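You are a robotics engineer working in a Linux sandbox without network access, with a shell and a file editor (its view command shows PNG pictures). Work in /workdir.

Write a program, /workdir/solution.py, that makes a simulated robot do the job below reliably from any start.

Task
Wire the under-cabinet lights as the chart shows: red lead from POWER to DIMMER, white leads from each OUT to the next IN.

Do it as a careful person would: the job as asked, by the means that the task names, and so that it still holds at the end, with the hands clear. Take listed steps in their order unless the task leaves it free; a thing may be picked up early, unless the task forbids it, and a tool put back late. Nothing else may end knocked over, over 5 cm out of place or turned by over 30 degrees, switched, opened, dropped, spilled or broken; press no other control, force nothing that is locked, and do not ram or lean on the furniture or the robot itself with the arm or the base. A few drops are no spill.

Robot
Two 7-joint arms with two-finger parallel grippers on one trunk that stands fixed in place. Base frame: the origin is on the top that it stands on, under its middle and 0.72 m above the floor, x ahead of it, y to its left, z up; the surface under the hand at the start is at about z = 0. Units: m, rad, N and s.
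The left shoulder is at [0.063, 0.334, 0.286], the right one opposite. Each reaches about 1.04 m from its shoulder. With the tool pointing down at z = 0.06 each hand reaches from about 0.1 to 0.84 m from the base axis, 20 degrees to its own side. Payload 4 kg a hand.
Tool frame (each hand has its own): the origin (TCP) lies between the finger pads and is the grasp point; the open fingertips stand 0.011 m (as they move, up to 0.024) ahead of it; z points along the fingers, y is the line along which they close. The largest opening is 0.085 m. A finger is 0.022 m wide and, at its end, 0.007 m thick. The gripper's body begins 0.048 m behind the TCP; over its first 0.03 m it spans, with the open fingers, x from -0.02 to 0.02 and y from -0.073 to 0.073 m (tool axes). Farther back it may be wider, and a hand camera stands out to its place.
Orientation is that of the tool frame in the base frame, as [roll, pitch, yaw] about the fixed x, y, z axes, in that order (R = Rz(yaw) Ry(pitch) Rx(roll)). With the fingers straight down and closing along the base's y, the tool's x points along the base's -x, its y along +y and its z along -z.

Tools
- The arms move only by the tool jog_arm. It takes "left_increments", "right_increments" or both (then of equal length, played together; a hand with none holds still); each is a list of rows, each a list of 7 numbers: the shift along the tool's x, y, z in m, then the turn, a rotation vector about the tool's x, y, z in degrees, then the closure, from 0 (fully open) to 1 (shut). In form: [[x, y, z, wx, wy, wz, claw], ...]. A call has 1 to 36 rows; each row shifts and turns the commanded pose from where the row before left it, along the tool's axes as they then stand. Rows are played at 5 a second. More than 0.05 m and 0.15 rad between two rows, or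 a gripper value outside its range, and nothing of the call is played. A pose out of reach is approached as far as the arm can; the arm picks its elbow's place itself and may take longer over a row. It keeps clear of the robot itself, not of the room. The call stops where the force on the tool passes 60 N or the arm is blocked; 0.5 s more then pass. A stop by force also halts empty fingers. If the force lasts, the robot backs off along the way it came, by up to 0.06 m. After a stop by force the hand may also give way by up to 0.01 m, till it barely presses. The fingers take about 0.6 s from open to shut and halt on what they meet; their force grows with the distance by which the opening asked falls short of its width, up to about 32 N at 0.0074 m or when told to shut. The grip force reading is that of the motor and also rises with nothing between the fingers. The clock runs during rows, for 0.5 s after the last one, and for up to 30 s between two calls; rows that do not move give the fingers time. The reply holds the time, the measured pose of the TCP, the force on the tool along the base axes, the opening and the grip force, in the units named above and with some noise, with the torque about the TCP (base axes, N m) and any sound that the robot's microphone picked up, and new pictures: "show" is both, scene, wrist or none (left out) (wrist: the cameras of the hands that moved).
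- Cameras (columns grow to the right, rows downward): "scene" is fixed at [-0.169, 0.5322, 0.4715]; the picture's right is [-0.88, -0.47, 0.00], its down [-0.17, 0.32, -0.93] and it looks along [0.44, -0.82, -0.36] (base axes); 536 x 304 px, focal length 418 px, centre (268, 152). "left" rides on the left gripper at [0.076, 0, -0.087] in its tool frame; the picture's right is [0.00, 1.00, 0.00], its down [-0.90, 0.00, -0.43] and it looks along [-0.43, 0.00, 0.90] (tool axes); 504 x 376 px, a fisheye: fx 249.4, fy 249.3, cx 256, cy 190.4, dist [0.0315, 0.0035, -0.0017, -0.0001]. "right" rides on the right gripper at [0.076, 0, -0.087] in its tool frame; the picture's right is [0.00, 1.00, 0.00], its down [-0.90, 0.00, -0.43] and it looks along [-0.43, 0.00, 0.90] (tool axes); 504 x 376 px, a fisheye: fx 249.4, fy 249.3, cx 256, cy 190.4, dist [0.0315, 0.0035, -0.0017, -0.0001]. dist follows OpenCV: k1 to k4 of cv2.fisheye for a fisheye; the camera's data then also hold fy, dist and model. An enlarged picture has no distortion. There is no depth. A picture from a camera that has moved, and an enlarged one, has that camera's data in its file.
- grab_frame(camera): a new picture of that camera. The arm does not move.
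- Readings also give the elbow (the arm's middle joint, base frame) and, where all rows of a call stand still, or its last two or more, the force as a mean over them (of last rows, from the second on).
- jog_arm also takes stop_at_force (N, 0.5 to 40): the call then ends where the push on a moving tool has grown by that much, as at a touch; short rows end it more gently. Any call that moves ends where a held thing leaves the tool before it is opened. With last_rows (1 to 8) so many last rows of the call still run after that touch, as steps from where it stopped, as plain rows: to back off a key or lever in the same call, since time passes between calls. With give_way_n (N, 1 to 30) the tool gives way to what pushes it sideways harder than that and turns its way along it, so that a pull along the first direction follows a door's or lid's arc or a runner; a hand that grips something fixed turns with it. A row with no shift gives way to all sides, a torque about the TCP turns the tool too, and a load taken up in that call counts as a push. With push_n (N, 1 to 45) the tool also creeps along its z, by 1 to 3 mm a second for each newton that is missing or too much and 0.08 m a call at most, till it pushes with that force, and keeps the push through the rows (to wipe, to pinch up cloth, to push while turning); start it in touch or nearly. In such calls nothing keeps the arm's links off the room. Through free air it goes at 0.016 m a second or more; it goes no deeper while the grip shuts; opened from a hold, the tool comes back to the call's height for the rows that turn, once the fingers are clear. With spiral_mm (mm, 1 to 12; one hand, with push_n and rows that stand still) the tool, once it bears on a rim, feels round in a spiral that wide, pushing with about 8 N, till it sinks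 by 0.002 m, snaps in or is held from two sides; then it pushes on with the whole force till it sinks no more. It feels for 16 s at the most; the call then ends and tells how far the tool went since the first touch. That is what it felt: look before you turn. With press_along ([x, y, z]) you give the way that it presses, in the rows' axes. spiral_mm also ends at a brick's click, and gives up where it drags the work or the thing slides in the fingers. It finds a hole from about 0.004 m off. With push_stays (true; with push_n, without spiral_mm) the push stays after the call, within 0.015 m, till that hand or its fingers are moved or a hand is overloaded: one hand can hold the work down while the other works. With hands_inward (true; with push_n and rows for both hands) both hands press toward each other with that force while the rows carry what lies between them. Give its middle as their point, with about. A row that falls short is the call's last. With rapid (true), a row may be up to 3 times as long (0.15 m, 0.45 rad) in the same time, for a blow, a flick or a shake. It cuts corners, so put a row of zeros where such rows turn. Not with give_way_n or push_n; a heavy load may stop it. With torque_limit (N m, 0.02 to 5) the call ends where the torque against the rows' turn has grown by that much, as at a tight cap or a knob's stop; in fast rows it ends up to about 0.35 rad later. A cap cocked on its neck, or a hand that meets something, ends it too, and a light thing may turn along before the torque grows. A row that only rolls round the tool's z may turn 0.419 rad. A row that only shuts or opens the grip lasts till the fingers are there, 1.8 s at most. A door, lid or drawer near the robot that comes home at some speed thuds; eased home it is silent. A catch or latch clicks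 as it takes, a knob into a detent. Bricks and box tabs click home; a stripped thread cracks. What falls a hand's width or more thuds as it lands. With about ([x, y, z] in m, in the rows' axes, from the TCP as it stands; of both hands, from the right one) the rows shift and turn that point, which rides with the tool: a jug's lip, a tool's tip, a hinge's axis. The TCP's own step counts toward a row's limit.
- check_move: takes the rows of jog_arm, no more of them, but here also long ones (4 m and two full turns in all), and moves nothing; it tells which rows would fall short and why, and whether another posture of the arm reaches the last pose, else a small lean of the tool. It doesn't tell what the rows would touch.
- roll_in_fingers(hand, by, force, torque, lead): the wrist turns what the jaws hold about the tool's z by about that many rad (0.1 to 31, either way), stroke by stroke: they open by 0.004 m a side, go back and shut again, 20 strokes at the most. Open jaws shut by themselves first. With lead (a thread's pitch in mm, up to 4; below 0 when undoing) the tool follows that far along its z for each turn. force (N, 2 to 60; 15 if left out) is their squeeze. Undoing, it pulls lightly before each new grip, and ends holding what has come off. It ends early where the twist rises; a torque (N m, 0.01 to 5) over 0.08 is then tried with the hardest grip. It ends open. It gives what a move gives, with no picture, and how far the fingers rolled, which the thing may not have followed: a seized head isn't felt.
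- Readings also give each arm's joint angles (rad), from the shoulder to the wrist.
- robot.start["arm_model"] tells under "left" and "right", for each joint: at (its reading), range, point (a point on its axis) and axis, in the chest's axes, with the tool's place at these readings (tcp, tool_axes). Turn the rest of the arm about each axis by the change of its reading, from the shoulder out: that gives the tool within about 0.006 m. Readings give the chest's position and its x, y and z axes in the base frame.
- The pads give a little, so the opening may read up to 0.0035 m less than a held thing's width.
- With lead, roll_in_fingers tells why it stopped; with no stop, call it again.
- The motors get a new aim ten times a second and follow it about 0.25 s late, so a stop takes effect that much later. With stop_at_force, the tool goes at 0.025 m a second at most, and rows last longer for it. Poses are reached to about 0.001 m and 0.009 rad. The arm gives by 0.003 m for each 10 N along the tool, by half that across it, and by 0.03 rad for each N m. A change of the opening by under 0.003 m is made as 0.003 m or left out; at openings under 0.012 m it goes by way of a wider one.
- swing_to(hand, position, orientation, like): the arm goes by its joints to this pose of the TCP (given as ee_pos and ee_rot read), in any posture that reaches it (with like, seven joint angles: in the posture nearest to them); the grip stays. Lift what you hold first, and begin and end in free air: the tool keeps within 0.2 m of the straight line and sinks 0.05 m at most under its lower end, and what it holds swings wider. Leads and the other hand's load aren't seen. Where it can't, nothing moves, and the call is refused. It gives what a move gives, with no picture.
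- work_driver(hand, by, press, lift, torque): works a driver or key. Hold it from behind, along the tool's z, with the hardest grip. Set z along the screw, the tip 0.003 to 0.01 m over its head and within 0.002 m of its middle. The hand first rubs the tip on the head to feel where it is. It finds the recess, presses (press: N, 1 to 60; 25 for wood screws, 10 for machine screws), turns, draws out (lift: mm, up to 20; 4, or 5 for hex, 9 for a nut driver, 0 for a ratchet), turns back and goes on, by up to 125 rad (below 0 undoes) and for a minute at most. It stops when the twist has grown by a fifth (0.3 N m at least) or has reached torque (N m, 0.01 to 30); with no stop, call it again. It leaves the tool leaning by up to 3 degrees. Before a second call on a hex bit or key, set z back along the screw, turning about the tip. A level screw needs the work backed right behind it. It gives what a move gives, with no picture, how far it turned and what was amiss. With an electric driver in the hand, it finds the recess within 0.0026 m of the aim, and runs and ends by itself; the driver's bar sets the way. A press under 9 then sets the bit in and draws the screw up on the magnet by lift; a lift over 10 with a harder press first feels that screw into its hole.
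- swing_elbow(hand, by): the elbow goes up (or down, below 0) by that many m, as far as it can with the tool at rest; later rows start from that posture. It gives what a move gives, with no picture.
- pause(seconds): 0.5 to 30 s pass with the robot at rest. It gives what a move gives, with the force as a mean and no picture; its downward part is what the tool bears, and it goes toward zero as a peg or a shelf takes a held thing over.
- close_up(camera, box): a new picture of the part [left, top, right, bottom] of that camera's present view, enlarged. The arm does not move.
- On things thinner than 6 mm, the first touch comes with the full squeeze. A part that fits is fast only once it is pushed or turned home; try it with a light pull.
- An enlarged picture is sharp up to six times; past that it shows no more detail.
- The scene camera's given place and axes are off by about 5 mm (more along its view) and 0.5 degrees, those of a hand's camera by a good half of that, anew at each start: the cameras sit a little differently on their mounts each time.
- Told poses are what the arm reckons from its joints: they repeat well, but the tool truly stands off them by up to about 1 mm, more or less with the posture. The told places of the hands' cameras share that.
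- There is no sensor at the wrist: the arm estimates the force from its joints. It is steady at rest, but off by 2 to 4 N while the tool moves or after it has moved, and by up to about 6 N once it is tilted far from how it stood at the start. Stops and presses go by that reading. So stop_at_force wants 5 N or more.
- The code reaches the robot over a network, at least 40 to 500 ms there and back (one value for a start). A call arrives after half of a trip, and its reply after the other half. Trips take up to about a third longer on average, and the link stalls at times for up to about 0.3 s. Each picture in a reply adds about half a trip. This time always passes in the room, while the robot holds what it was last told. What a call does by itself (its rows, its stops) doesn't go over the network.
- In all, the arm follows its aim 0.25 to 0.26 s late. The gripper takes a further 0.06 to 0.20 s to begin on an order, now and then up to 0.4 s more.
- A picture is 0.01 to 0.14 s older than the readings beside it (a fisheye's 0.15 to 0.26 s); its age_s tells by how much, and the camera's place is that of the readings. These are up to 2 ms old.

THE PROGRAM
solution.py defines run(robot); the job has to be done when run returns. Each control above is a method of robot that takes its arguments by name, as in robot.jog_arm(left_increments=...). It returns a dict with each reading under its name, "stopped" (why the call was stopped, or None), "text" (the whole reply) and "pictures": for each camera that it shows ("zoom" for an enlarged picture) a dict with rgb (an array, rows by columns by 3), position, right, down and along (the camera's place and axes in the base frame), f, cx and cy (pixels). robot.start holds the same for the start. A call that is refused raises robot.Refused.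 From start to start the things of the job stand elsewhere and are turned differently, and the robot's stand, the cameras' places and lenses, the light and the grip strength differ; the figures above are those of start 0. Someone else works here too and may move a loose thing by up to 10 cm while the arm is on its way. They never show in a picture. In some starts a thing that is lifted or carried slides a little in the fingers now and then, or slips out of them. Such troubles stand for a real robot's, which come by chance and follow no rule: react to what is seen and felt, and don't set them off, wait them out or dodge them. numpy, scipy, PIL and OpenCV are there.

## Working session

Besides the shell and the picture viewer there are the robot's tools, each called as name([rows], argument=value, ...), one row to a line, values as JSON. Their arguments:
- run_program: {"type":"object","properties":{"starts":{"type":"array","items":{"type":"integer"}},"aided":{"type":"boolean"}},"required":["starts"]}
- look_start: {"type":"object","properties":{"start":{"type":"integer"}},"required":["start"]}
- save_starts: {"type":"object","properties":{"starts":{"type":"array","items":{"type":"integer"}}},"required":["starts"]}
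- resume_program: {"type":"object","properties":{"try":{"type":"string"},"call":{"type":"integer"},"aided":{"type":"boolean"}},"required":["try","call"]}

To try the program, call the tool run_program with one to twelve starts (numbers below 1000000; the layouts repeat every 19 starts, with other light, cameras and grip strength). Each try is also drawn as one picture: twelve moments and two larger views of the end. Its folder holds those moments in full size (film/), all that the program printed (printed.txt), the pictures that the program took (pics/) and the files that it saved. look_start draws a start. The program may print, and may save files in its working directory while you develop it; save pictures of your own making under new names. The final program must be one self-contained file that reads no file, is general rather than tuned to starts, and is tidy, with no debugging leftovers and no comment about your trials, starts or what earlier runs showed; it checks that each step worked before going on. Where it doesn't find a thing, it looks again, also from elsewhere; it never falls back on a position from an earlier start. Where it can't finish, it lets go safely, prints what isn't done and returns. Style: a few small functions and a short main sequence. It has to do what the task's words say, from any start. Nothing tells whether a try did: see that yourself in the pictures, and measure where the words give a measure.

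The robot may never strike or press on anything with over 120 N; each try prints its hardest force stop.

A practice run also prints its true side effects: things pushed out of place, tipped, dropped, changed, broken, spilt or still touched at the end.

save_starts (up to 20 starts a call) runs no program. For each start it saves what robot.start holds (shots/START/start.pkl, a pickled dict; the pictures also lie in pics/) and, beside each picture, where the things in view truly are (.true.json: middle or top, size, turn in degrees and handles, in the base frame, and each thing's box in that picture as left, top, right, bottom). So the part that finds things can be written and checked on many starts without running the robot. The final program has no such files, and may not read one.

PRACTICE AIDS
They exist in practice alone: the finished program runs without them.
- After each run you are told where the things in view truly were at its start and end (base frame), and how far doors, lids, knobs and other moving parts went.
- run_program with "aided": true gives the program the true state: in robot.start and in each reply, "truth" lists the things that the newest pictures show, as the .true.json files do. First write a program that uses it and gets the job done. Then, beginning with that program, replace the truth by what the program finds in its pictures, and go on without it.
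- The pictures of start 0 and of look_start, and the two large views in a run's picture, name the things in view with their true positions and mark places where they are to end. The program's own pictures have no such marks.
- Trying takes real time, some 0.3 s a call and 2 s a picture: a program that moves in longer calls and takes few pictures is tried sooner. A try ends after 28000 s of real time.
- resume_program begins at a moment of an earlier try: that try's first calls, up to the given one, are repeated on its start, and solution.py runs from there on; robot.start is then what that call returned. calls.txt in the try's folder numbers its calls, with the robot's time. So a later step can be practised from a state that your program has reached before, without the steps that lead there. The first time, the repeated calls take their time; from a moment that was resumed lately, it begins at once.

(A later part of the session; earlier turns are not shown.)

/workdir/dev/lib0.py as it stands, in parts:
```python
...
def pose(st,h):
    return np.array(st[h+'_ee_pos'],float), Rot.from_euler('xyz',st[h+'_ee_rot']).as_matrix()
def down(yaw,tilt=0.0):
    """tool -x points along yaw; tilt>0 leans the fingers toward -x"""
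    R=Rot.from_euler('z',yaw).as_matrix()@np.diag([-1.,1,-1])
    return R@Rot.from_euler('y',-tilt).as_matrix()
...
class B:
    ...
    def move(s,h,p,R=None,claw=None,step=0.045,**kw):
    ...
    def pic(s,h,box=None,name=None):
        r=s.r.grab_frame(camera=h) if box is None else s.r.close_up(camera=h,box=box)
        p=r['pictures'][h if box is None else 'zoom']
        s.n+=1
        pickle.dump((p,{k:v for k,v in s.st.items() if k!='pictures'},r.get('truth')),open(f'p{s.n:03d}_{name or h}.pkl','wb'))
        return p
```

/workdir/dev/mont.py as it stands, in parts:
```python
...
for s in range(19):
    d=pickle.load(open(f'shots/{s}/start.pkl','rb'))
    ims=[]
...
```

```bash
cd /workdir; ls runs/003_start12 runs/003_start12/*/; cut -c1-400 runs/003_start12/printed.txt; cat runs/003_start12/calls.txt | cut -c1-200
cat > dev/sheet.py <<'E'
import sys,cv2,numpy as np
out=sys.argv[1];cols=int(sys.argv[2]);fs=sys.argv[3:]
ims=[cv2.imread(f) for f in fs]
H=max(i.shape[0] for i in ims);W=max(i.shape[1] for i in ims)
rows=(len(ims)+cols-1)//cols
o=np.zeros((rows*H,cols*W,3),np.uint8)
for k,(i,f) in enumerate(zip(ims,fs)):
    y,x=k//cols*H,k%cols*W
    o[y:y+i.shape[0],x:x+i.shape[1]]=i
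    cv2.putText(o,f.split('/')[-1][:-4],(x+5,y+H-8),0,0.5,(0,255,255),1)
cv2.imwrite(out,o)
E
python3 dev/sheet.py dev/s.png 3 $(ls runs/003_start12/pics/*.png | grep -v 000_)
```

```text
runs/003_start12:
calls.txt
film
film.png
p001_right.pkl
p002_right.pkl
p003_right.pkl
p004_right.pkl
p005_right.pkl
p006_right.pkl
p007_right.pkl
p008_right.pkl
p009_right.pkl
pics
printed.txt
solution.py

runs/003_start12/film/:
00_0s.png
01_0s.png
02_7s.png
03_7s.png
04_7s.png
05_12s.png
06_12s.png
07_17s.png
08_17s.png
09_17s.png
10_17s.png
11_17s.png

runs/003_start12/pics/:
000_left.json
000_left.png
000_right.json
000_right.png
000_scene.json
000_scene.png
004_right.json
004_right.png
006_right.json
006_right.png
007_zoom.json
007_zoom.png
009_right.json
009_right.png
010_zoom.json
010_zoom.png
014_right.json
014_right.png
015_zoom.json
015_zoom.png
017_right.json
017_right.png
018_zoom.json
018_zoom.png
dict_keys(['stopped', 'text', 't', 'left_ee_pos', 'left_ee_rot', 'left_wrist_force', 'left_torque', 'left_width', 'left_gripper_force', 'left_joint angles', 'left_elbow', 'right_ee_pos', 'right_ee_rot', 'right_wrist_force', 'right_torque', 'right_width', 'right_gripper_force', 'right_joint angles', 'right_elbow', 'chest position', 'chest axes', 'truth', 'pictures', 'arm_model'])
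[{'name': 'red lead', 'centre': [0.754, 0.005, 0.003], 'corners': [[0.643, 0.015, 0.007], [0.864, -0.005, 0.007], [0.864, -0.005, 0.007], [0.643, 0.015, 0.007]], 'top_z': 0.007}, {'name': 'red plug', 'centre': [0.622, 0.017, 0.007], 'size': [0.013, 0.013, 0.046], 'yaw': 54.0, 'tilt': 90, 'foot_top_z': [0.0, 0.013]}, {'name': 'red plug', 'centre': [0.885, -0.006, 0.007], 'size': [0.013, 0.013, 0.04
move left [0.35 0.4  0.35] -> [0.3563 0.3803 0.3483] stopped in row 5 (left hand): the arm was blocked (upper arm on something outside); the commanded pose is now the measured one [-0.9, -0.7, -1.2] 0.0852 t 3.5
move right [ 0.45 -0.05  0.3 ] -> [ 0.4486 -0.0567  0.3017] None [-0.1, 0.8, 0.9] 0.0852 t 6.6
t: 6.6
left_ee_pos: [0.3563, 0.3812, 0.3482]
left_ee_rot: [3.128, -0.003, -3.134]
left_wrist_force: [-0.9, -0.3, -0.5]
left_torque: [0.13, -0.31, -0.05]
left_width: 0.0852
left_gripper_force: 0.1
left_joint angles: [-1.574, 0.216, -1.641, 1.723, 0.23, 1.442, 3.035]
left_elbow: [0.0482, 0.4141, 0.6981]
right_ee_pos: [0.4486, -0.0567, 0.3017]
right_ee_rot: [-3.136, 0.004, -1.684]
right_wrist_force: [-0.1, 0.8, 0.9]
right_torque: [0.0, 0.09, 0.02]
right_width: 0.0852
right_gripper_force: 0.1
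right_joint angles: [0.03, 1.159, -2.004, 1.34, 1.229, 2.053, 3.053]
right_elbow: [0.4441, -0.3332, 0.46]
right hand out of reach, approached as far as the arm can: row 12 (row 12: joint 6, 7 at its end (1 is at the shoulder); short by 0.007 m and 0.105 rad)
right joints allow a turn about the tool's z of: [6.283, 0.0]
the left upper arm leant on something, up to 9 N
chest position: [0.0002, 0.0001, 0.2857]
chest axes: [[1.0, 0.0, 0.0], [0.0, 1.0, 0.0001], [0.0, -0.0001, 1.0]]
stops so far: 1
[{'name': 'red lead', 'centre': [0.754, 0.005, 0.003], 'corners': [[0.643, 0.015, 0.007], [0.864, -0.005, 0.007], [0.864, -0.005, 0.007], [0.643, 0.015, 0.007]], 'top_z': 0.007}, {'name': 'red plug', 'centre': [0.622, 0.017, 0.007], 'size': [0.013, 0.013, 0.046], 'yaw': 54.0, 'tilt': 90, 'foot_top_z': [0.0, 0.013]}, {'name': 'red plug', 'centre': [0.885, -0.006, 0.007], 'size': [0.013, 0.013, 0.04
move right [ 0.45 -0.1   0.1 ] -> [ 0.4489 -0.0999  0.1003] None [-0.2, 1.2, 0.9] 0.0852 t 8.6
{'position': array([ 0.4491, -0.1777,  0.1873]), 'right': array([-1.0e+00, -4.0e-04,  3.6e-03]), 'down': array([0.0012, 0.9033, 0.4291]), 'along': array([-0.0034,  0.4291, -0.9032]), 'f': 651.3, 'cx': 255.1, 'cy': 445.8, 'age_s': 0.244, 'rgb': (504, 504, 3)}
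move right [ 0.45 -0.12  0.05] -> [ 0.4475 -0.1067  0.0884] None [-1.4, 0.7, 1.2] 0.0852 t 10.2
move right [ 0.45 -0.1   0.15] -> [ 0.4492 -0.099   0.1507] None [-0.6, 1.4, 0.3] 0.0852 t 11.7
move right [0.44 0.06 0.12] -> [0.4407 0.0598 0.1194] None [-0.5, 0.3, 1.0] 0.0852 t 14.8
move right [0.44 0.06 0.06] -> [0.4395 0.0602 0.0592] None [-0.4, 0.7, 0.6] 0.0852 t 16.3
{'stopped': None, 'text': 'right hand would fall short: row 2 (row 2: joint 4 at its end (1 is at the shoulder); short by 0.782 m and 0.0 rad; no clear posture reaches the last pose from here)', 'right hand would fall short': 'row 2 (row 2: joint 4 at its end (1 is at the shoulder); short by 0.782 m and 0.0 rad; no clear posture reaches the last pose from here)', 'truth': [{'name': 'red lead', 'ce
1 3.5 s jog_arm
2 6.6 s jog_arm
3 6.8 s grab_frame
4 8.6 s jog_arm
5 8.7 s grab_frame
6 8.9 s close_up
7 10.2 s jog_arm
8 10.3 s grab_frame
9 10.6 s close_up
10 11.7 s jog_arm
11 14.8 s jog_arm
12 14.9 s grab_frame
13 15.2 s close_up
14 16.3 s jog_arm
15 16.5 s grab_frame
16 16.7 s close_up
17 16.9 s check_move
```

View /workdir/dev/s.png

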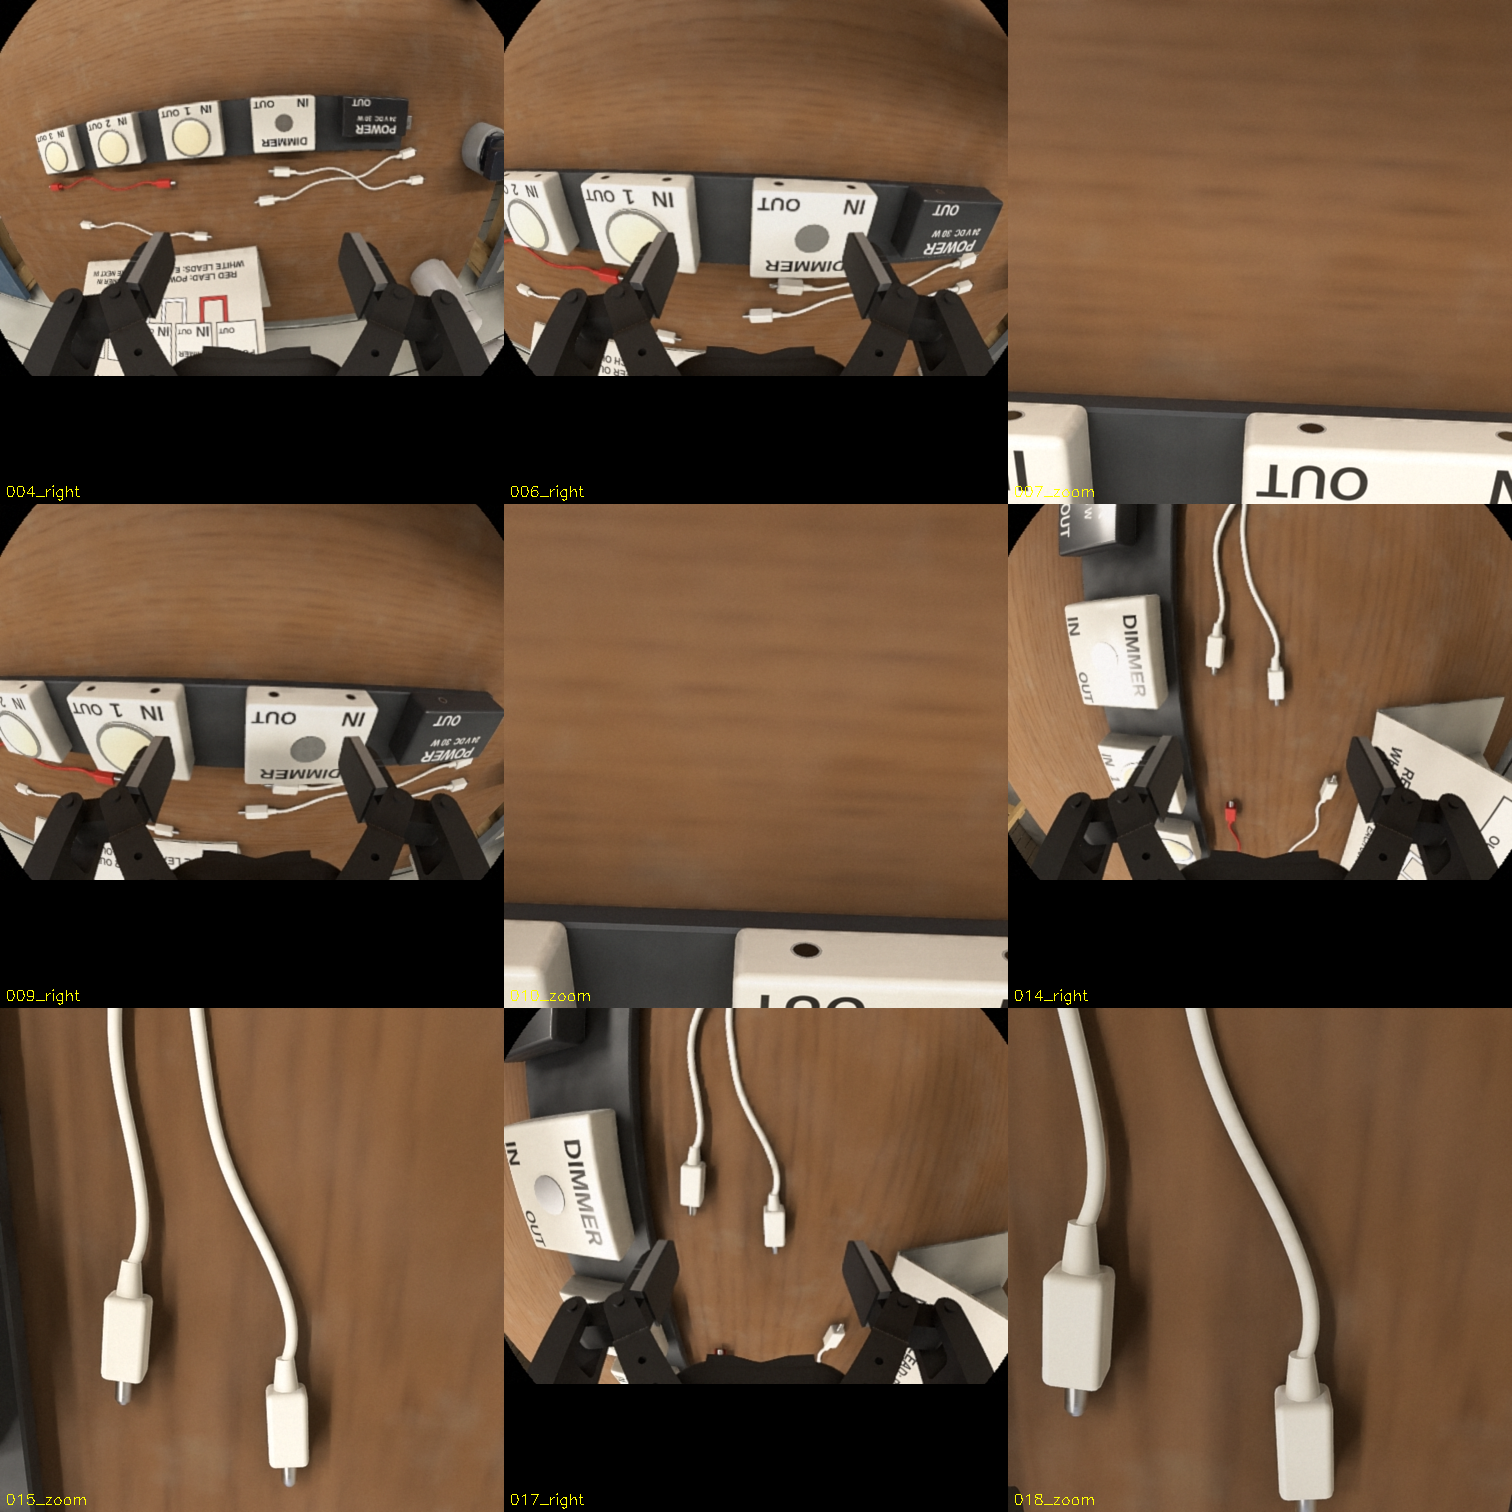

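View /workdir/runs/003_start12/film.png

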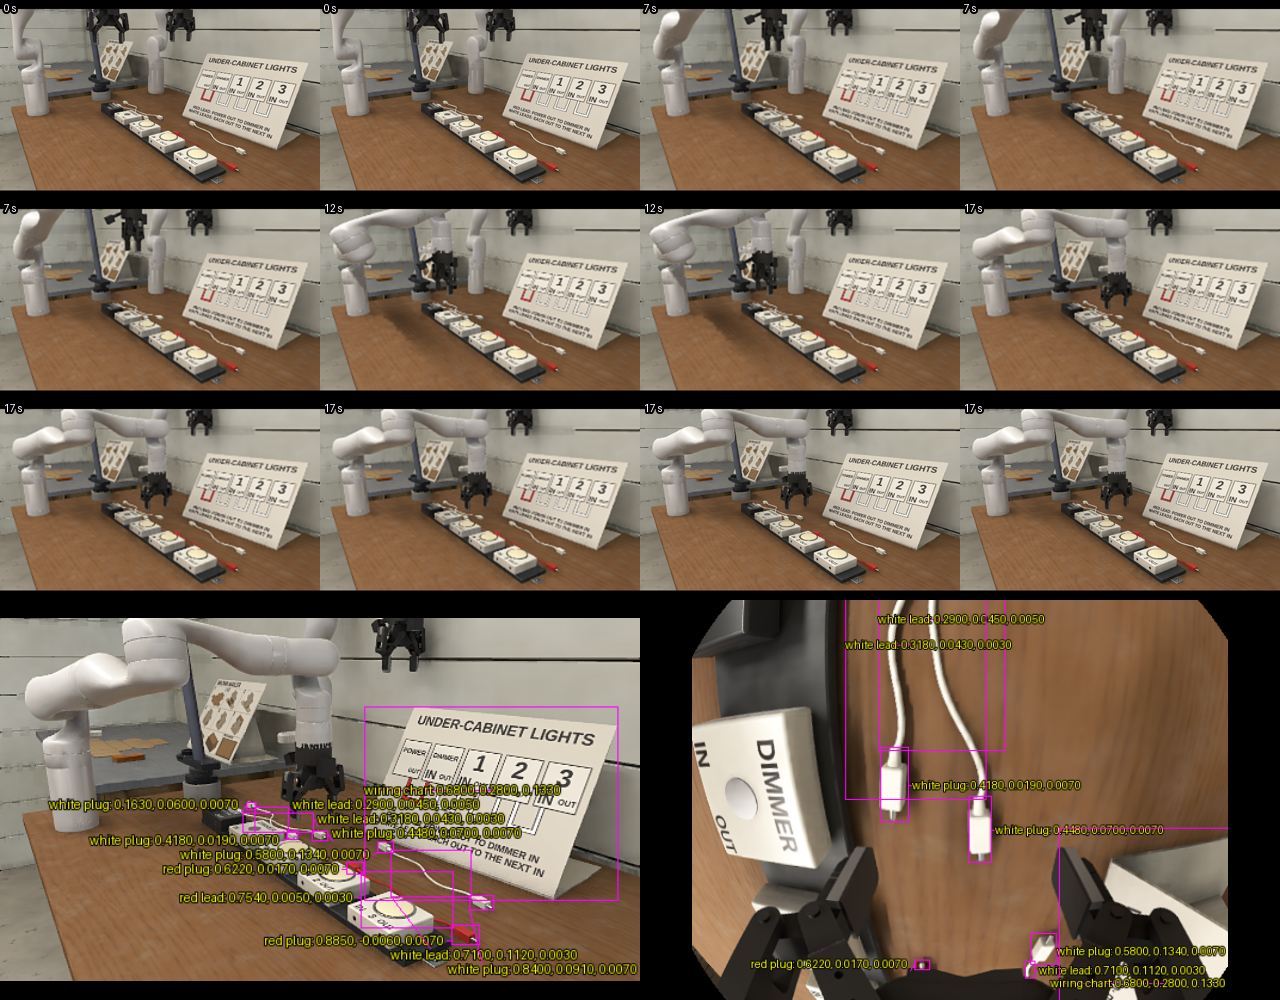

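```bash
cd /workdir; cat > dev/geo.py <<'E'
import numpy as np, cv2, pickle, json
def project(c,P):
    P=np.asarray(P,float);d=P-c['position']
    x,y,z=d@c['right'],d@c['down'],d@c['along']
    if c.get('model')=='fisheye':
        r=np.hypot(x,y);t=np.arctan2(r,z);k=c['dist']
        s=t*(1+k[0]*t**2+k[1]*t**4+k[2]*t**6+k[3]*t**8)/np.maximum(r,1e-9)
        return np.stack([c['f']*x*s+c['cx'],c['fy']*y*s+c['cy']],-1)
    z=np.maximum(z,1e-4)
    return np.stack([c['f']*x/z+c['cx'],c.get('fy',c['f'])*y/z+c['cy']],-1)
def rays(c,uv):
    uv=np.asarray(uv,float);x=(uv[...,0]-c['cx'])/c['f'];y=(uv[...,1]-c['cy'])/c.get('fy',c['f']);z=np.ones_like(x)
    if c.get('model')=='fisheye':
        r=np.maximum(np.hypot(x,y),1e-9);t=r.copy();k=c['dist']
        for _ in range(8): t=r/(1+k[0]*t**2+k[1]*t**4+k[2]*t**6+k[3]*t**8)
        x,y,z=x/r*np.sin(t),y/r*np.sin(t),np.cos(t)
    d=x[...,None]*c['right']+y[...,None]*c['down']+z[...,None]*c['along']
    return d/np.linalg.norm(d,axis=-1,keepdims=True)
def onz(c,uv,z):
    d=rays(c,uv);return c['position']+d*((z-c['position'][2])/d[...,2])[...,None]
def ortho(c,o,ex,ey,w,h,res):
    u,v=np.meshgrid(np.arange(int(w/res))*res,np.arange(int(h/res))*res)
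    P=np.array(o)+u[...,None]*np.array(ex)+v[...,None]*np.array(ey)
    m=project(c,P).astype(np.float32)
    return cv2.remap(c['rgb'],m[...,0],m[...,1],cv2.INTER_CUBIC)
def loadpic(f):
    c=json.load(open(f[:-4]+'.json'))
    c={k:(np.array(v) if isinstance(v,list) else v) for k,v in c.items()}
    c['rgb']=cv2.imread(f)[:,:,::-1].copy();return c
def tri(cs,uvs):
    A=np.zeros((3,3));b=np.zeros(3)
    for c,uv in zip(cs,uvs):
        d=rays(c,uv);M=np.eye(3)-np.outer(d,d);A+=M;b+=M@c['position']
    return np.linalg.solve(A,b)
E
cat > dev/t1.py <<'E'
import sys;sys.path.insert(0,'dev')
from geo import *
rows=[]
for s in range(19):
    d=pickle.load(open(f'shots/{s}/start.pkl','rb'))
    im=ortho(d['pictures']['scene'],[1.2,0.9,0],[0,-1,0],[-1,0,0],1.8,1.6,0.006)
    for x in np.arange(-0.4,1.21,0.2):
        for y in np.arange(-0.8,0.81,0.2):
            cv2.circle(im,(int((0.9-y)/0.006),int((1.2-x)/0.006)),1,(0,255,0),-1)
    for y in (-0.33,0.33): cv2.circle(im,(int((0.9-y)/0.006),int((1.2-0.06)/0.006)),10,(0,0,255),1)
    cv2.circle(im,(150,200),8,(0,0,255),1)
    cv2.putText(im,str(s),(5,20),0,0.7,(255,255,0),2)
    rows.append(im)
rows.append(rows[0]*0)
cv2.imwrite('dev/s2.png',np.vstack([np.hstack(rows[i:i+5]) for i in range(0,20,5)])[:,:,::-1])
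E
python3 dev/t1.py
```

```text
(no output)
```

View /workdir/dev/s2.png

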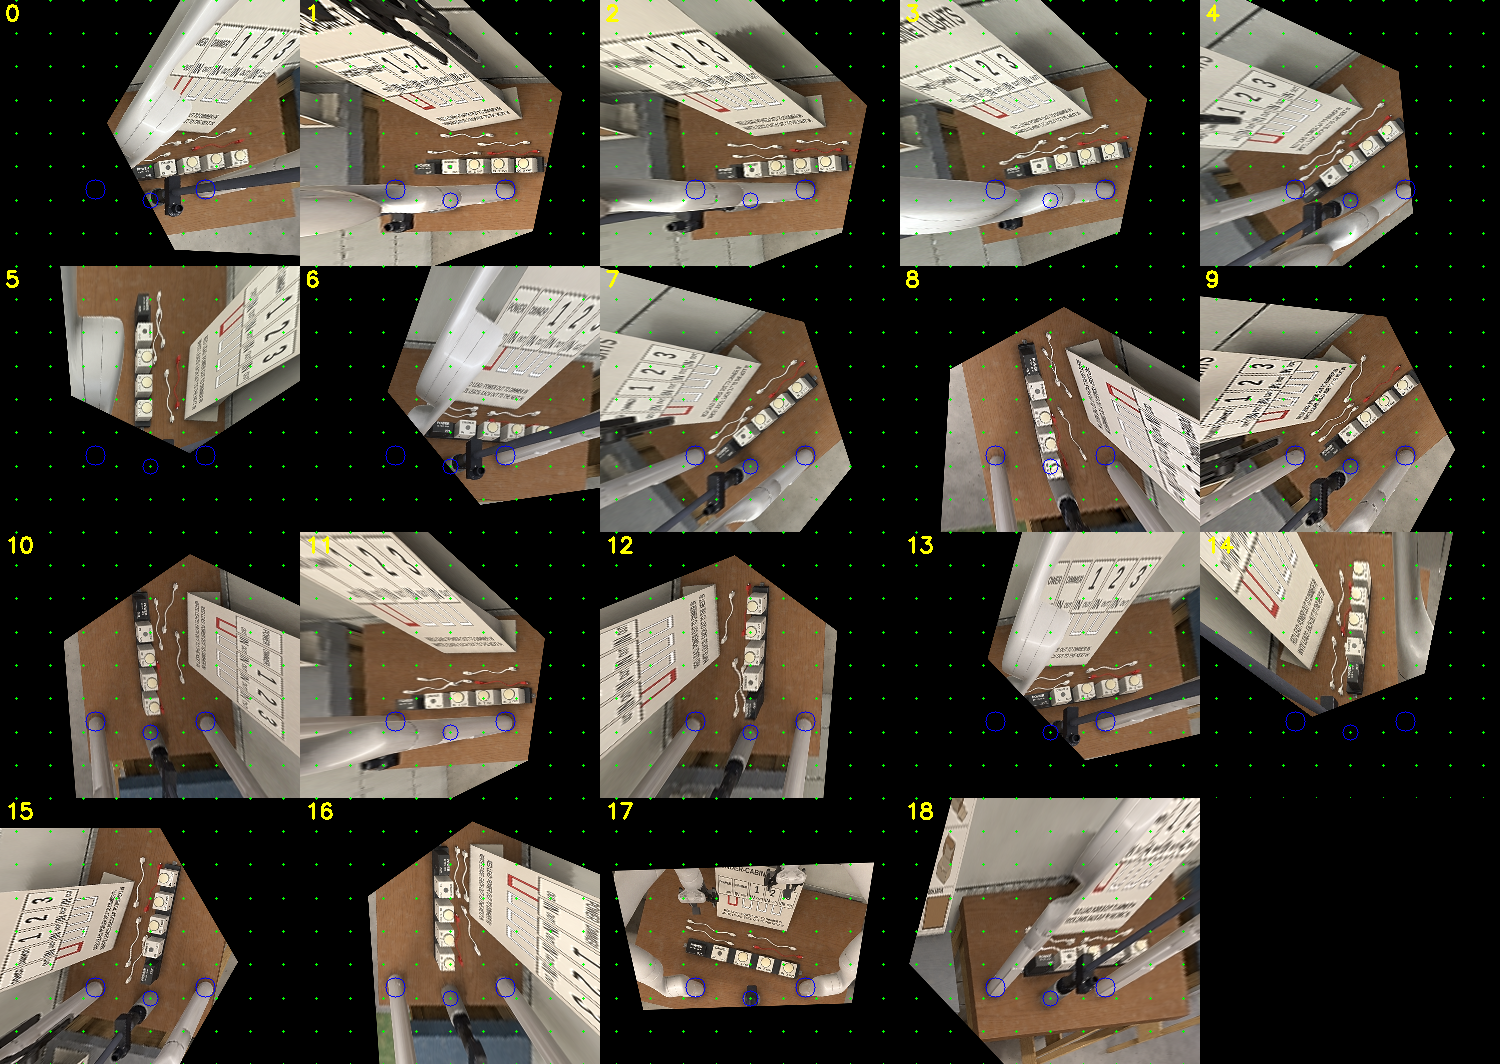

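```bash
cd /workdir; cat > dev/t2.py <<'E'
import sys;sys.path.insert(0,'dev')
from geo import *
r='runs/003_start12/pics/'
out=[]
for f in ['004_right','006_right','009_right','014_right']:
    c=loadpic(r+f+'.png')
    im=ortho(c,[0.1,0.08,0.036],[1,0,0],[0,-1,0],0.8,0.22,0.0005)
    for x in range(0,1600,100):cv2.line(im,(x,0),(x,10),(0,255,0))
    out.append(im)
cv2.imwrite('dev/s.png',np.vstack(out)[:,:,::-1])
c=loadpic('runs/003_start12/pics/004_right.png');print(c['position'])
for s in (17,):
    d=pickle.load(open(f'shots/{s}/start.pkl','rb'))
    cv2.imwrite('dev/s2.png',cv2.resize(d['pictures']['scene']['rgb'],None,fx=3,fy=3,interpolation=cv2.INTER_CUBIC)[:,:,::-1])
E
python3 dev/t2.py
```

```text
[ 0.4388 -0.134   0.3881]
```

View /workdir/dev/s.png

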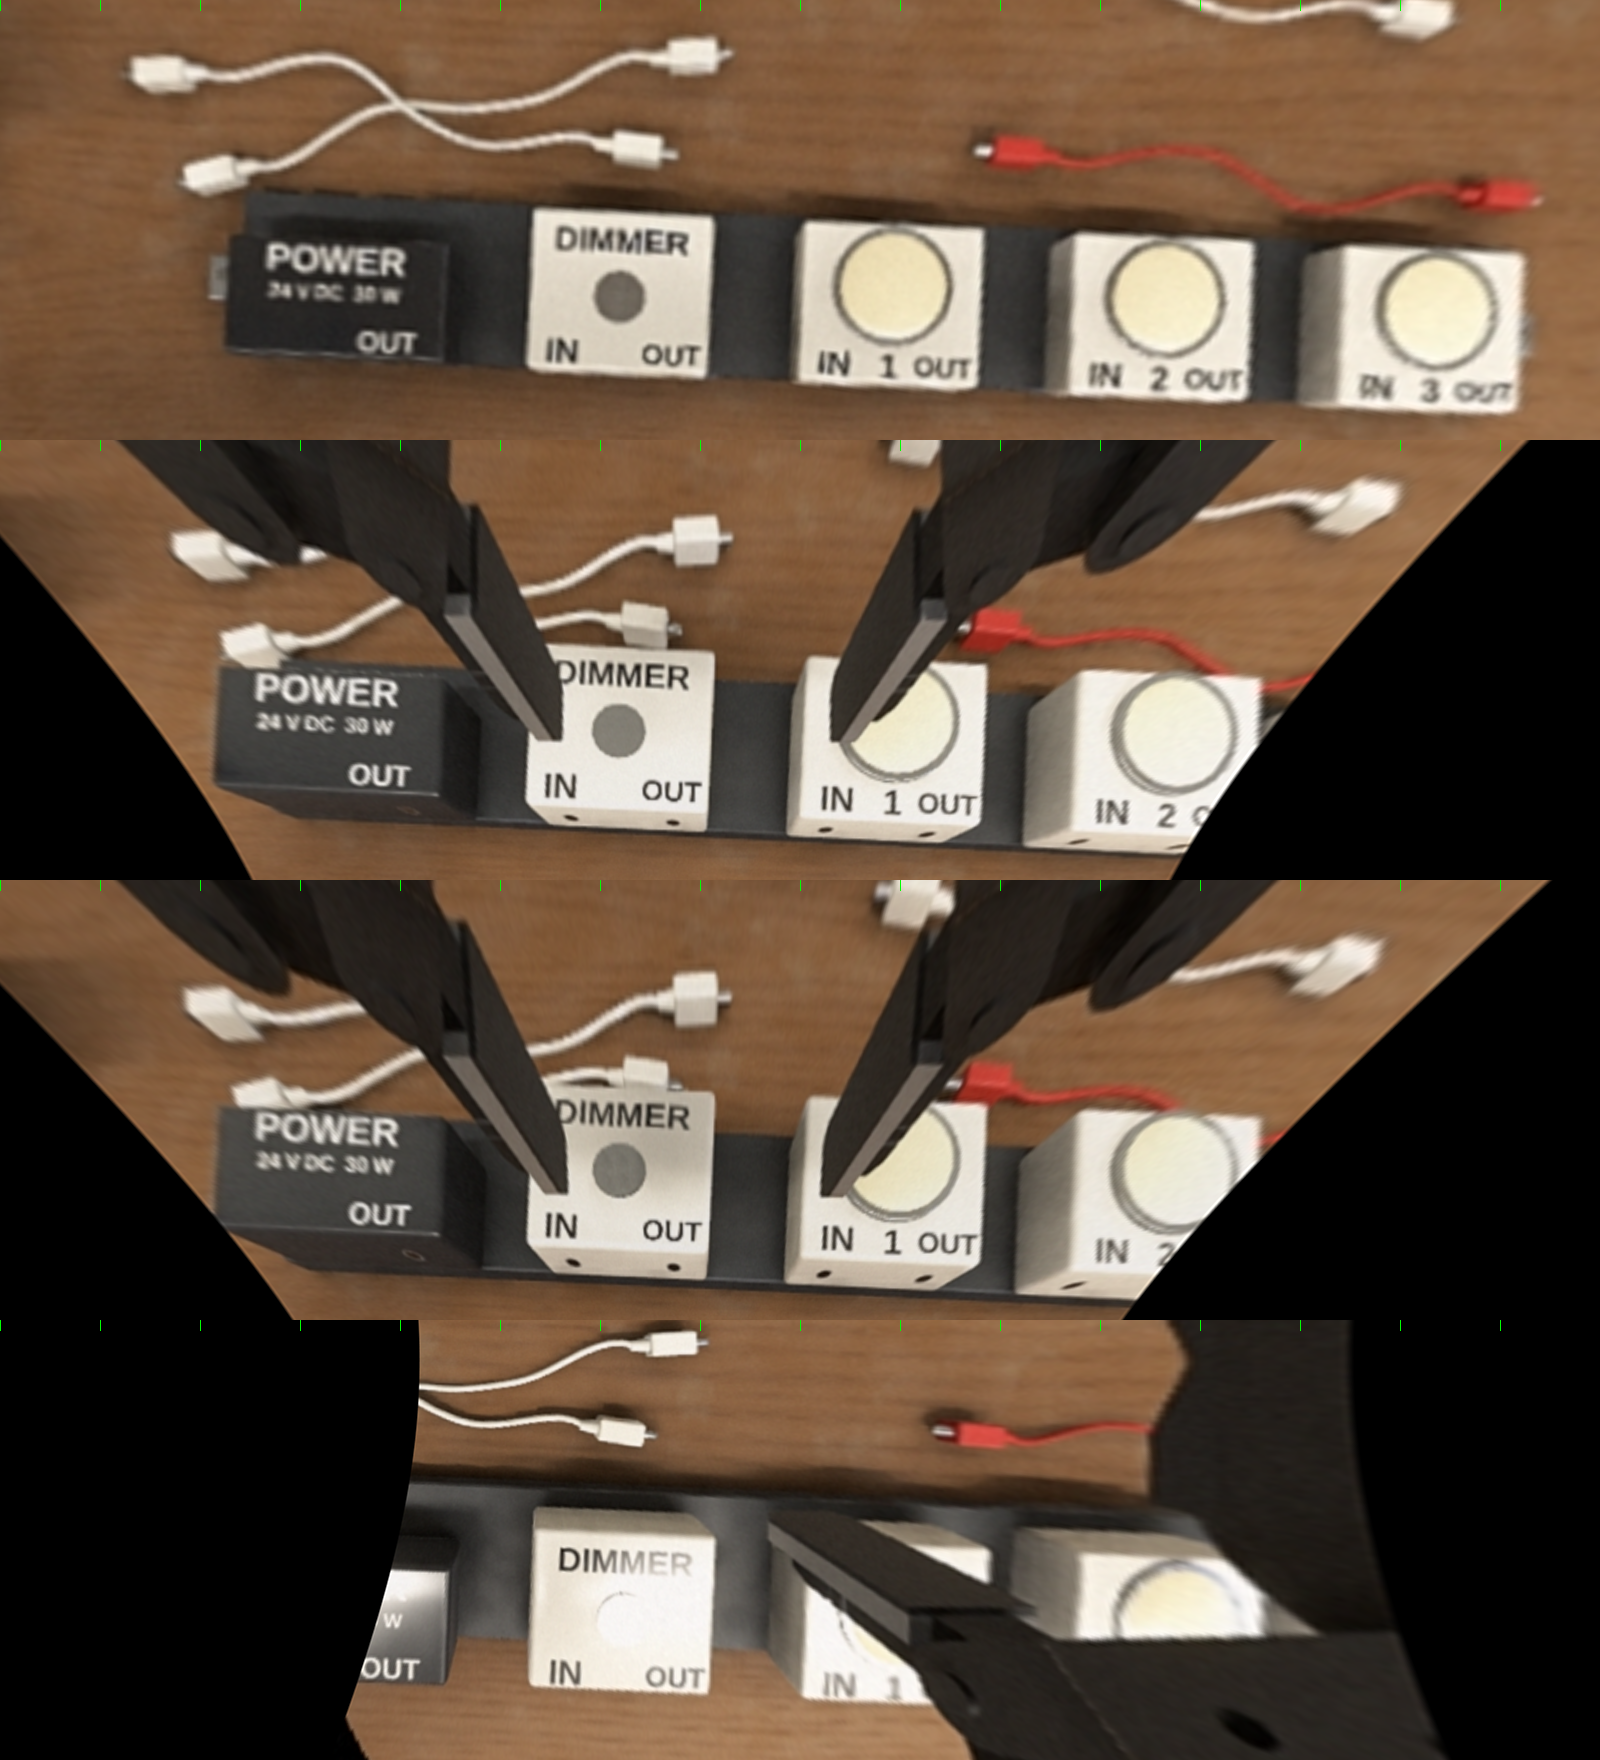

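```bash
cd /workdir; cat > dev/kin.py <<'E'
import numpy as np
from scipy.spatial.transform import Rotation as Rot
def skew(a): return np.array([[0,-a[2],a[1]],[a[2],0,-a[0]],[-a[1],a[0],0]])
class Chain:
    def __init__(s,start,h):
        m=start['arm_model'][h];C=np.array(start['chest axes']).T;o=np.array(start['chest position'])
        s.at=np.array(m['at']);s.lo,s.hi=np.array(m['range']).T
        s.pt=np.array(m['point'])@C.T+o;s.ax=np.array(m['axis'])@C.T;s.ax/=np.linalg.norm(s.ax,axis=1)[:,None]
        s.tcp=C@np.array(m['tcp'])+o;s.R=Rot.from_matrix(C@np.array(m['tool_axes']).T).as_matrix()
        s.K=np.array([skew(a) for a in s.ax]);s.K2=s.K@s.K
    def fk(s,q):
        q=np.atleast_2d(q);n=len(q);d=q-s.at
        Rj=np.eye(3)+np.sin(d)[...,None,None]*s.K+(1-np.cos(d))[...,None,None]*s.K2
        R=np.broadcast_to(np.eye(3),(n,3,3));t=np.zeros((n,3));P=np.empty((n,7,3));A=np.empty((n,7,3))
        for i in range(7):
            P[:,i]=R@s.pt[i]+t;A[:,i]=R@s.ax[i]
            R=R@Rj[:,i];t=P[:,i]-R@s.pt[i]
        return P,A,R@s.tcp+t,R@s.R
    def ik(s,q,p,R,it=30,margin=0.05):
        q=np.array(np.atleast_2d(q),float)
        for _ in range(it):
            P,A,tp,tR=s.fk(q)
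            e=np.concatenate([p-tp,0.3*Rot.from_matrix(R@tR.transpose(0,2,1)).as_rotvec()],1)
            J=np.concatenate([np.cross(A,tp[:,None]-P),0.3*A],2).transpose(0,2,1)
            dq=(J.transpose(0,2,1)@np.linalg.solve(J@J.transpose(0,2,1)+1e-4*np.eye(6),e[...,None]))[...,0]
            dq*=np.minimum(1,0.5/np.maximum(np.abs(dq).max(1),1e-9))[:,None]
            q=np.clip(q+dq,s.lo+margin,s.hi-margin)
        return q,np.linalg.norm(e,axis=1)
E
cat > dev/t3.py <<'E'
import sys;sys.path.insert(0,'dev')
from kin import *;import pickle,glob
np.set_printoptions(precision=4,suppress=True,linewidth=150)
d=pickle.load(open('shots/12/start.pkl','rb'))
for h in('left','right'):
    c=Chain(d,h);P,A,p,R=c.fk(np.zeros(7));print(h,'\n',np.hstack([P[0],A[0]]),p,'\n',R[0])
c=Chain(d,'right')
for f in sorted(glob.glob('runs/003_start12/p0*.pkl')):
    _,st,_=pickle.load(open(f,'rb'))
    P,A,p,R=c.fk(st['right_joint angles']);print(st['right_joint angles'],p[0]-st['right_ee_pos'],P[0,3]-st['right_elbow'])
for s in range(19):
    d=pickle.load(open(f'shots/{s}/start.pkl','rb'));print(s,d['left_joint angles'],d['right_joint angles'])
E
python3 dev/t3.py
```

```text
left 
 [[ 0.0603  0.3301  0.1574  0.      0.     -1.    ]
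 [ 0.0603  0.3354  0.2857  0.0004  1.      0.    ]
 [ 0.0604  0.3418  0.4961  0.0001  0.      1.    ]
 [ 0.0604  0.3354  0.7065  0.0003  1.      0.    ]
 [ 0.0605  0.329   0.9149 -0.     -0.0001  1.    ]
 [ 0.0604  0.3288  1.0208  0.0004  1.      0.0001]
 [ 0.0604  0.3287  1.1883 -0.     -0.      1.    ]] [[0.0604 0.3288 1.3303]] 
 [[-1.     -0.0004 -0.    ]
 [ 0.0004 -1.     -0.    ]
 [-0.     -0.      1.    ]]
right 
 [[ 0.0601 -0.3299  0.1574  0.      0.      1.    ]
 [ 0.0601 -0.3353  0.2857  0.0004  1.      0.    ]
 [ 0.06   -0.3417  0.4961  0.0001 -0.     -1.    ]
 [ 0.06   -0.3353  0.7065  0.0005  1.     -0.    ]
 [ 0.06   -0.3289  0.9149  0.     -0.0001 -1.    ]
 [ 0.0599 -0.3287  1.0209  0.0005  1.     -0.0001]
 [ 0.0599 -0.3285  1.1884  0.0001 -0.0001 -1.    ]] [[ 0.0599 -0.3285  1.3304]] 
 [[-1.     -0.0005 -0.0001]
 [ 0.0005 -1.      0.0001]
 [-0.0001  0.0001  1.    ]]
[0.03, 1.159, -2.004, 1.34, 1.229, 2.053, 3.053] [ 0.0004 -0.0002  0.0001] [-0.0005  0.0002 -0.0006]
[-0.119, 1.552, -1.916, 1.756, 1.478, 1.904, 3.058] [-0.0005  0.0002 -0.0007] [-0.      0.0003 -0.0006]
[-0.119, 1.552, -1.916, 1.756, 1.478, 1.904, 3.058] [-0.0005  0.0002 -0.0007] [-0.      0.0003 -0.0006]
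[-0.129, 1.759, -2.147, 1.843, 1.616, 2.053, 3.065] [ 0.0004 -0.0001 -0.0003] [-0.      0.0004  0.0001]
[-0.129, 1.759, -2.147, 1.843, 1.616, 2.053, 3.065] [ 0.0004 -0.0001 -0.0003] [-0.      0.0004  0.0001]
[0.222, 1.288, -1.56, 1.388, 1.295, 1.614, 1.525] [ 0.0002  0.     -0.0008] [ 0.0001  0.0001 -0.0009]
[0.222, 1.288, -1.56, 1.388, 1.295, 1.614, 1.525] [ 0.0002  0.     -0.0008] [ 0.0001  0.0001 -0.0009]
[0.211, 1.375, -1.508, 1.442, 1.367, 1.531, 1.499] [ 0.0006 -0.0006  0.    ] [ 0.     -0.0001 -0.0002]
[0.211, 1.375, -1.508, 1.442, 1.367, 1.531, 1.499] [ 0.0006 -0.0006  0.    ] [ 0.     -0.0001 -0.0002]
0 [0.62, 0.524, -0.15, 0.976, 0.075, 1.648, 2.398] [-0.096, 0.293, 0.592, 1.553, -0.166, 1.346, -2.438]
1 [0.735, 0.564, 0.005, 0.901, -0.003, 1.677, 2.412] [-0.38, 0.48, 0.365, 1.414, -0.173, 1.279, -2.384]
2 [0.742, 0.581, -0.009, 0.869, 0.005, 1.689, 2.395] [-0.426, 0.332, 0.421, 1.328, -0.133, 1.51, -2.307]
3 [0.307, 0.717, -0.565, 0.998, 0.36, 1.511, 2.365] [0.565, 0.379, 1.159, 1.48, -0.344, 1.506, -2.552]
4 [0.098, 0.244, -0.4, 1.541, 0.098, 1.375, 2.635] [0.075, 0.374, -0.574, 1.555, 0.209, 1.274, 2.463]
5 [0.028, 0.354, -0.597, 1.587, 0.206, 1.264, 2.485] [0.009, 0.267, -0.543, 1.487, 0.138, 1.426, 2.587]
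6 [0.614, 0.518, -0.152, 0.981, 0.075, 1.646, 2.402] [-0.096, 0.466, 0.693, 1.37, -0.295, 1.408, -2.36]
7 [-0.01, 0.291, -0.602, 1.463, 0.164, 1.438, 2.546] [-0.787, 0.579, -1.452, 1.541, 0.576, 1.529, 2.473]
8 [-0.478, 0.534, -1.101, 1.491, 0.476, 1.41, 2.496] [0.021, 0.349, -0.661, 1.4, 0.213, 1.464, 2.466]
9 [0.129, 0.429, -0.599, 1.492, 0.246, 1.297, 2.391] [-0.529, 0.536, -1.171, 1.477, 0.494, 1.45, 2.492]
10 [-0.148, 0.236, -0.674, 1.485, 0.147, 1.471, 2.615] [-0.532, 0.353, -1.23, 1.504, 0.333, 1.517, 2.445]
11 [0.698, 0.494, 0.044, 1.018, -0.021, 1.63, 2.48] [0.815, 0.379, 1.499, 1.599, -0.377, 1.518, -2.443]
12 [-0.246, 0.204, -0.702, 1.613, 0.134, 1.375, 2.669] [-0.017, 0.34, -0.681, 1.45, 0.213, 1.426, 2.475]
13 [0.405, 0.667, -0.321, 0.976, 0.197, 1.524, 2.473] [0.45, 0.468, 1.091, 1.417, -0.414, 1.501, -2.519]
14 [-0.454, 0.356, -1.112, 1.607, 0.323, 1.381, 2.447] [-0.311, 0.463, -0.848, 1.445, 0.347, 1.389, 2.595]
15 [-0.185, 0.209, -0.667, 1.508, 0.129, 1.471, 2.658] [-0.028, 0.344, -0.675, 1.515, 0.216, 1.36, 2.477]
16 [0.037, 0.403, -0.682, 1.485, 0.257, 1.344, 2.403] [-0.592, 0.262, -1.138, 1.576, 0.239, 1.456, 2.581]
17 [-0.157, 0.213, -0.59, 1.707, 0.122, 1.26, 2.681] [0.171, 0.351, -0.489, 1.379, 0.164, 1.45, 2.487]
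18 [0.696, 0.527, -0.016, 0.962, 0.007, 1.653, 2.433] [-0.375, 0.422, 0.398, 1.422, -0.162, 1.33, -2.36]
```

```bash
cd /workdir; cat > dev/lib1.py <<'E'
def swing(b,h,p,R,claw=None):
    c=Chain(b.r.start,h);q0=np.array(b.st[h+'_joint angles'])
    rng=np.random.default_rng(0)
    seeds=np.vstack([q0,rng.uniform(c.lo,c.hi,(150,7))*[0.6,0.6,0.3,1,0.3,1,1]])
    seeds[1:,1]=np.abs(seeds[1:,1]);seeds[1:,5]=np.abs(seeds[1:,5])
    q,e=c.ik(seeds,np.array(p,float),R,40,0.15)
    P=c.fk(q)[0]
    cost=np.where(e<1e-3,0,1e3)-10*P[:,3,2]+0.2*np.abs(q-q0).sum(1)+np.abs(q[:,2])*0.5+np.abs(q[:,4])*0.5
    k=np.argmin(cost)
    t=b.st['t']
    b.st=b.r.swing_to(hand=h,position=[float(v) for v in p],orientation=[float(v) for v in Rot.from_matrix(R).as_euler('xyz')],like=[float(v) for v in q[k]])
    print('swing',h,np.round(p,3),'want',q[k].round(3),'got',b.st[h+'_joint angles'],b.st[h+'_ee_pos'],b.st['stopped'],'dt',round(b.st['t']-t,1))
def extra(st):
    ls=[l for l in st['text'].split('\n') if not l.startswith(('left_','right_','chest','t:'))]
    print('   ',ls)
def zoom_at(b,h,P,half=42,name=None):
    p,R=pose(b.st,h);c=dict(b.r.start['pictures'][h]);p0,R0=pose(b.r.start,h);M=R@R0.T
    c['position']=p+M@(c['position']-p0)
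    for k in('right','down','along'):c[k]=M@c[k]
    u,v=project(c,np.array(P,float))
    u=np.clip(u,half,504-half);v=np.clip(v,half,376-half)
    return b.pic(h,[int(u-half),int(v-half),int(u+half),int(v+half)],name)
E
cat dev/lib0.py dev/kin.py dev/geo.py dev/lib1.py > dev/all0.py
cat dev/all0.py > solution.py; cat >> solution.py <<'E'
def run(robot):
    b=B(robot);h='right'
    D=[0.41,-0.105,0.022]
    swing(b,h,[0.41,-0.13,0.16],down(np.pi/2));extra(b.st)
    b.move(h,[0.41,-0.13,0.07],down(np.pi/2));print(b.st[h+'_joint angles'])
    b.pic(h);zoom_at(b,h,D,70);zoom_at(b,h,[0.436,-0.106,0.022])
    b.move(h,[0.41,-0.12,0.07],down(np.pi/2,0.6));print(b.st[h+'_joint angles'])
    b.pic(h);zoom_at(b,h,D,70);zoom_at(b,h,[0.436,-0.106,0.022])
    b.move(h,[0.31,-0.12,0.07],down(np.pi/2,0.6));print(b.st[h+'_joint angles'])
    b.pic(h);zoom_at(b,h,D,70);zoom_at(b,h,[0.30,-0.10,0.022],70);zoom_at(b,h,[0.30,-0.10,0.022])
    b.move(h,[0.52,-0.12,0.07],down(np.pi/2,0.6));print(b.st[h+'_joint angles'])
    b.pic(h);zoom_at(b,h,D,70);zoom_at(b,h,[0.545,-0.11,0.022],70)
    b.move(h,[0.45,-0.1,0.2],down(np.pi/2))
    swing(b,h,[0.448,0.07,0.2],down(np.pi));extra(b.st)
    b.move(h,[0.448,0.07,0.06],down(np.pi),claw=0.5);print(b.st[h+'_joint angles'])
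    b.pic(h);zoom_at(b,h,[0.448,0.07,0.007])
    print(robot.close_up(camera='scene',box=[130,130,400,300])['pictures']['zoom']['rgb'].shape)
E
```

```text
(no output)
```

run_program(starts=[12])

```text
start 12: the program ran to its end; ended at 32 s after 24 calls; force stops 0; side effects: none; picture: runs/004_start12/film.png
truly, at the start (base frame, m): red lead middle [0.754, 0.005, 0.003]; red plug middle [0.622, 0.017, 0.007], turned 54.0 degrees; red plug middle [0.885, -0.006, 0.007], turned 70.0 degrees; white lead middle [0.29, 0.045, 0.005]; white plug middle [0.163, 0.06, 0.007], turned -26.0 degrees; white plug middle [0.418, 0.019, 0.007], turned 0.0 degrees; white lead middle [0.318, 0.043, 0.003]; white plug middle [0.191, 0.005, 0.007], turned -156.0 degrees; white plug middle [0.448, 0.07, 0.007], turned -156.0 degrees; white lead middle [0.71, 0.112, 0.003]; white plug middle [0.58, 0.134, 0.007], turned 59.0 degrees; white plug middle [0.84, 0.091, 0.007], turned 42.0 degrees; wiring chart middle [0.68, 0.28, 0.133], turned 4.0 degrees
truly, at the end (base frame, m): red lead middle [0.754, 0.005, 0.003]; red plug middle [0.622, 0.017, 0.007], turned 54.0 degrees; red plug middle [0.885, -0.006, 0.007], turned 70.0 degrees; white lead middle [0.29, 0.045, 0.005]; white plug middle [0.163, 0.06, 0.007], turned -26.0 degrees; white plug middle [0.418, 0.019, 0.007], turned 0.0 degrees; white lead middle [0.318, 0.043, 0.003]; white plug middle [0.191, 0.005, 0.007], turned -156.0 degrees; white plug middle [0.448, 0.07, 0.007], turned -156.0 degrees; white lead middle [0.71, 0.112, 0.003]; white plug middle [0.58, 0.134, 0.007], turned 59.0 degrees; white plug middle [0.84, 0.091, 0.007], turned 42.0 degrees; wiring chart middle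 [0.68, 0.28, 0.133], turned 4.0 degrees
swing right [ 0.41 -0.13  0.16] want [ 0.53   0.399  0.019  1.877 -0.01   0.865 -2.077] got [0.552, 0.4, 0.047, 1.878, -0.026, 0.867, -2.058] [0.4095, -0.1298, 0.1598] None dt 13.9
    []
move right [ 0.41 -0.13  0.07] -> [ 0.4109 -0.1299  0.0702] None [-0.8, 0.6, 0.0] 0.0852 t 14.9
[0.55, 0.571, 0.049, 1.976, -0.049, 0.599, -2.044]
move right [ 0.41 -0.12  0.07] -> [ 0.4097 -0.1209  0.0698] None [0.4, -1.1, 0.3] 0.0852 t 17.3
[-0.41, 0.791, -0.726, 2.162, -0.384, 0.265, -1.33]
move right [ 0.31 -0.12  0.07] -> [ 0.3098 -0.12    0.0701] None [0.6, 1.5, 1.0] 0.0852 t 19.4
[-0.497, 0.813, -0.902, 2.471, -0.449, -0.037, -1.302]
move right [ 0.52 -0.12  0.07] -> [ 0.5203 -0.119   0.0697] None [0.2, 0.3, 2.0] 0.0852 t 22.1
[-0.29, 0.866, -0.576, 1.782, -0.333, 0.552, -1.384]
move right [ 0.45 -0.1   0.2 ] -> [ 0.449  -0.1009  0.2005] None [0.7, 0.3, 0.4] 0.0852 t 24.5
swing right [0.448 0.07  0.2  ] want [ 7.990e-01  6.700e-01  1.000e-03  1.246e+00 -0.000e+00  1.226e+00
 -7.980e-01] got [0.799, 0.672, -0.003, 1.241, 0.005, 1.23, -0.808] [0.4478, 0.0706, 0.1999] None dt 4.8
    []
move right [0.448 0.07  0.06 ] -> [0.4479 0.07   0.0591] None [-1.0, 1.1, 0.7] 0.0423 t 30.8
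[0.791, 0.84, -0.007, 1.414, 0.0, 0.888, -0.796]
(304, 536, 3)
```

```bash
cd /workdir; python3 dev/sheet.py dev/s.png 4 $(ls runs/004_start12/pics/*.png | grep -v 000_)
```

```text
(no output)
```

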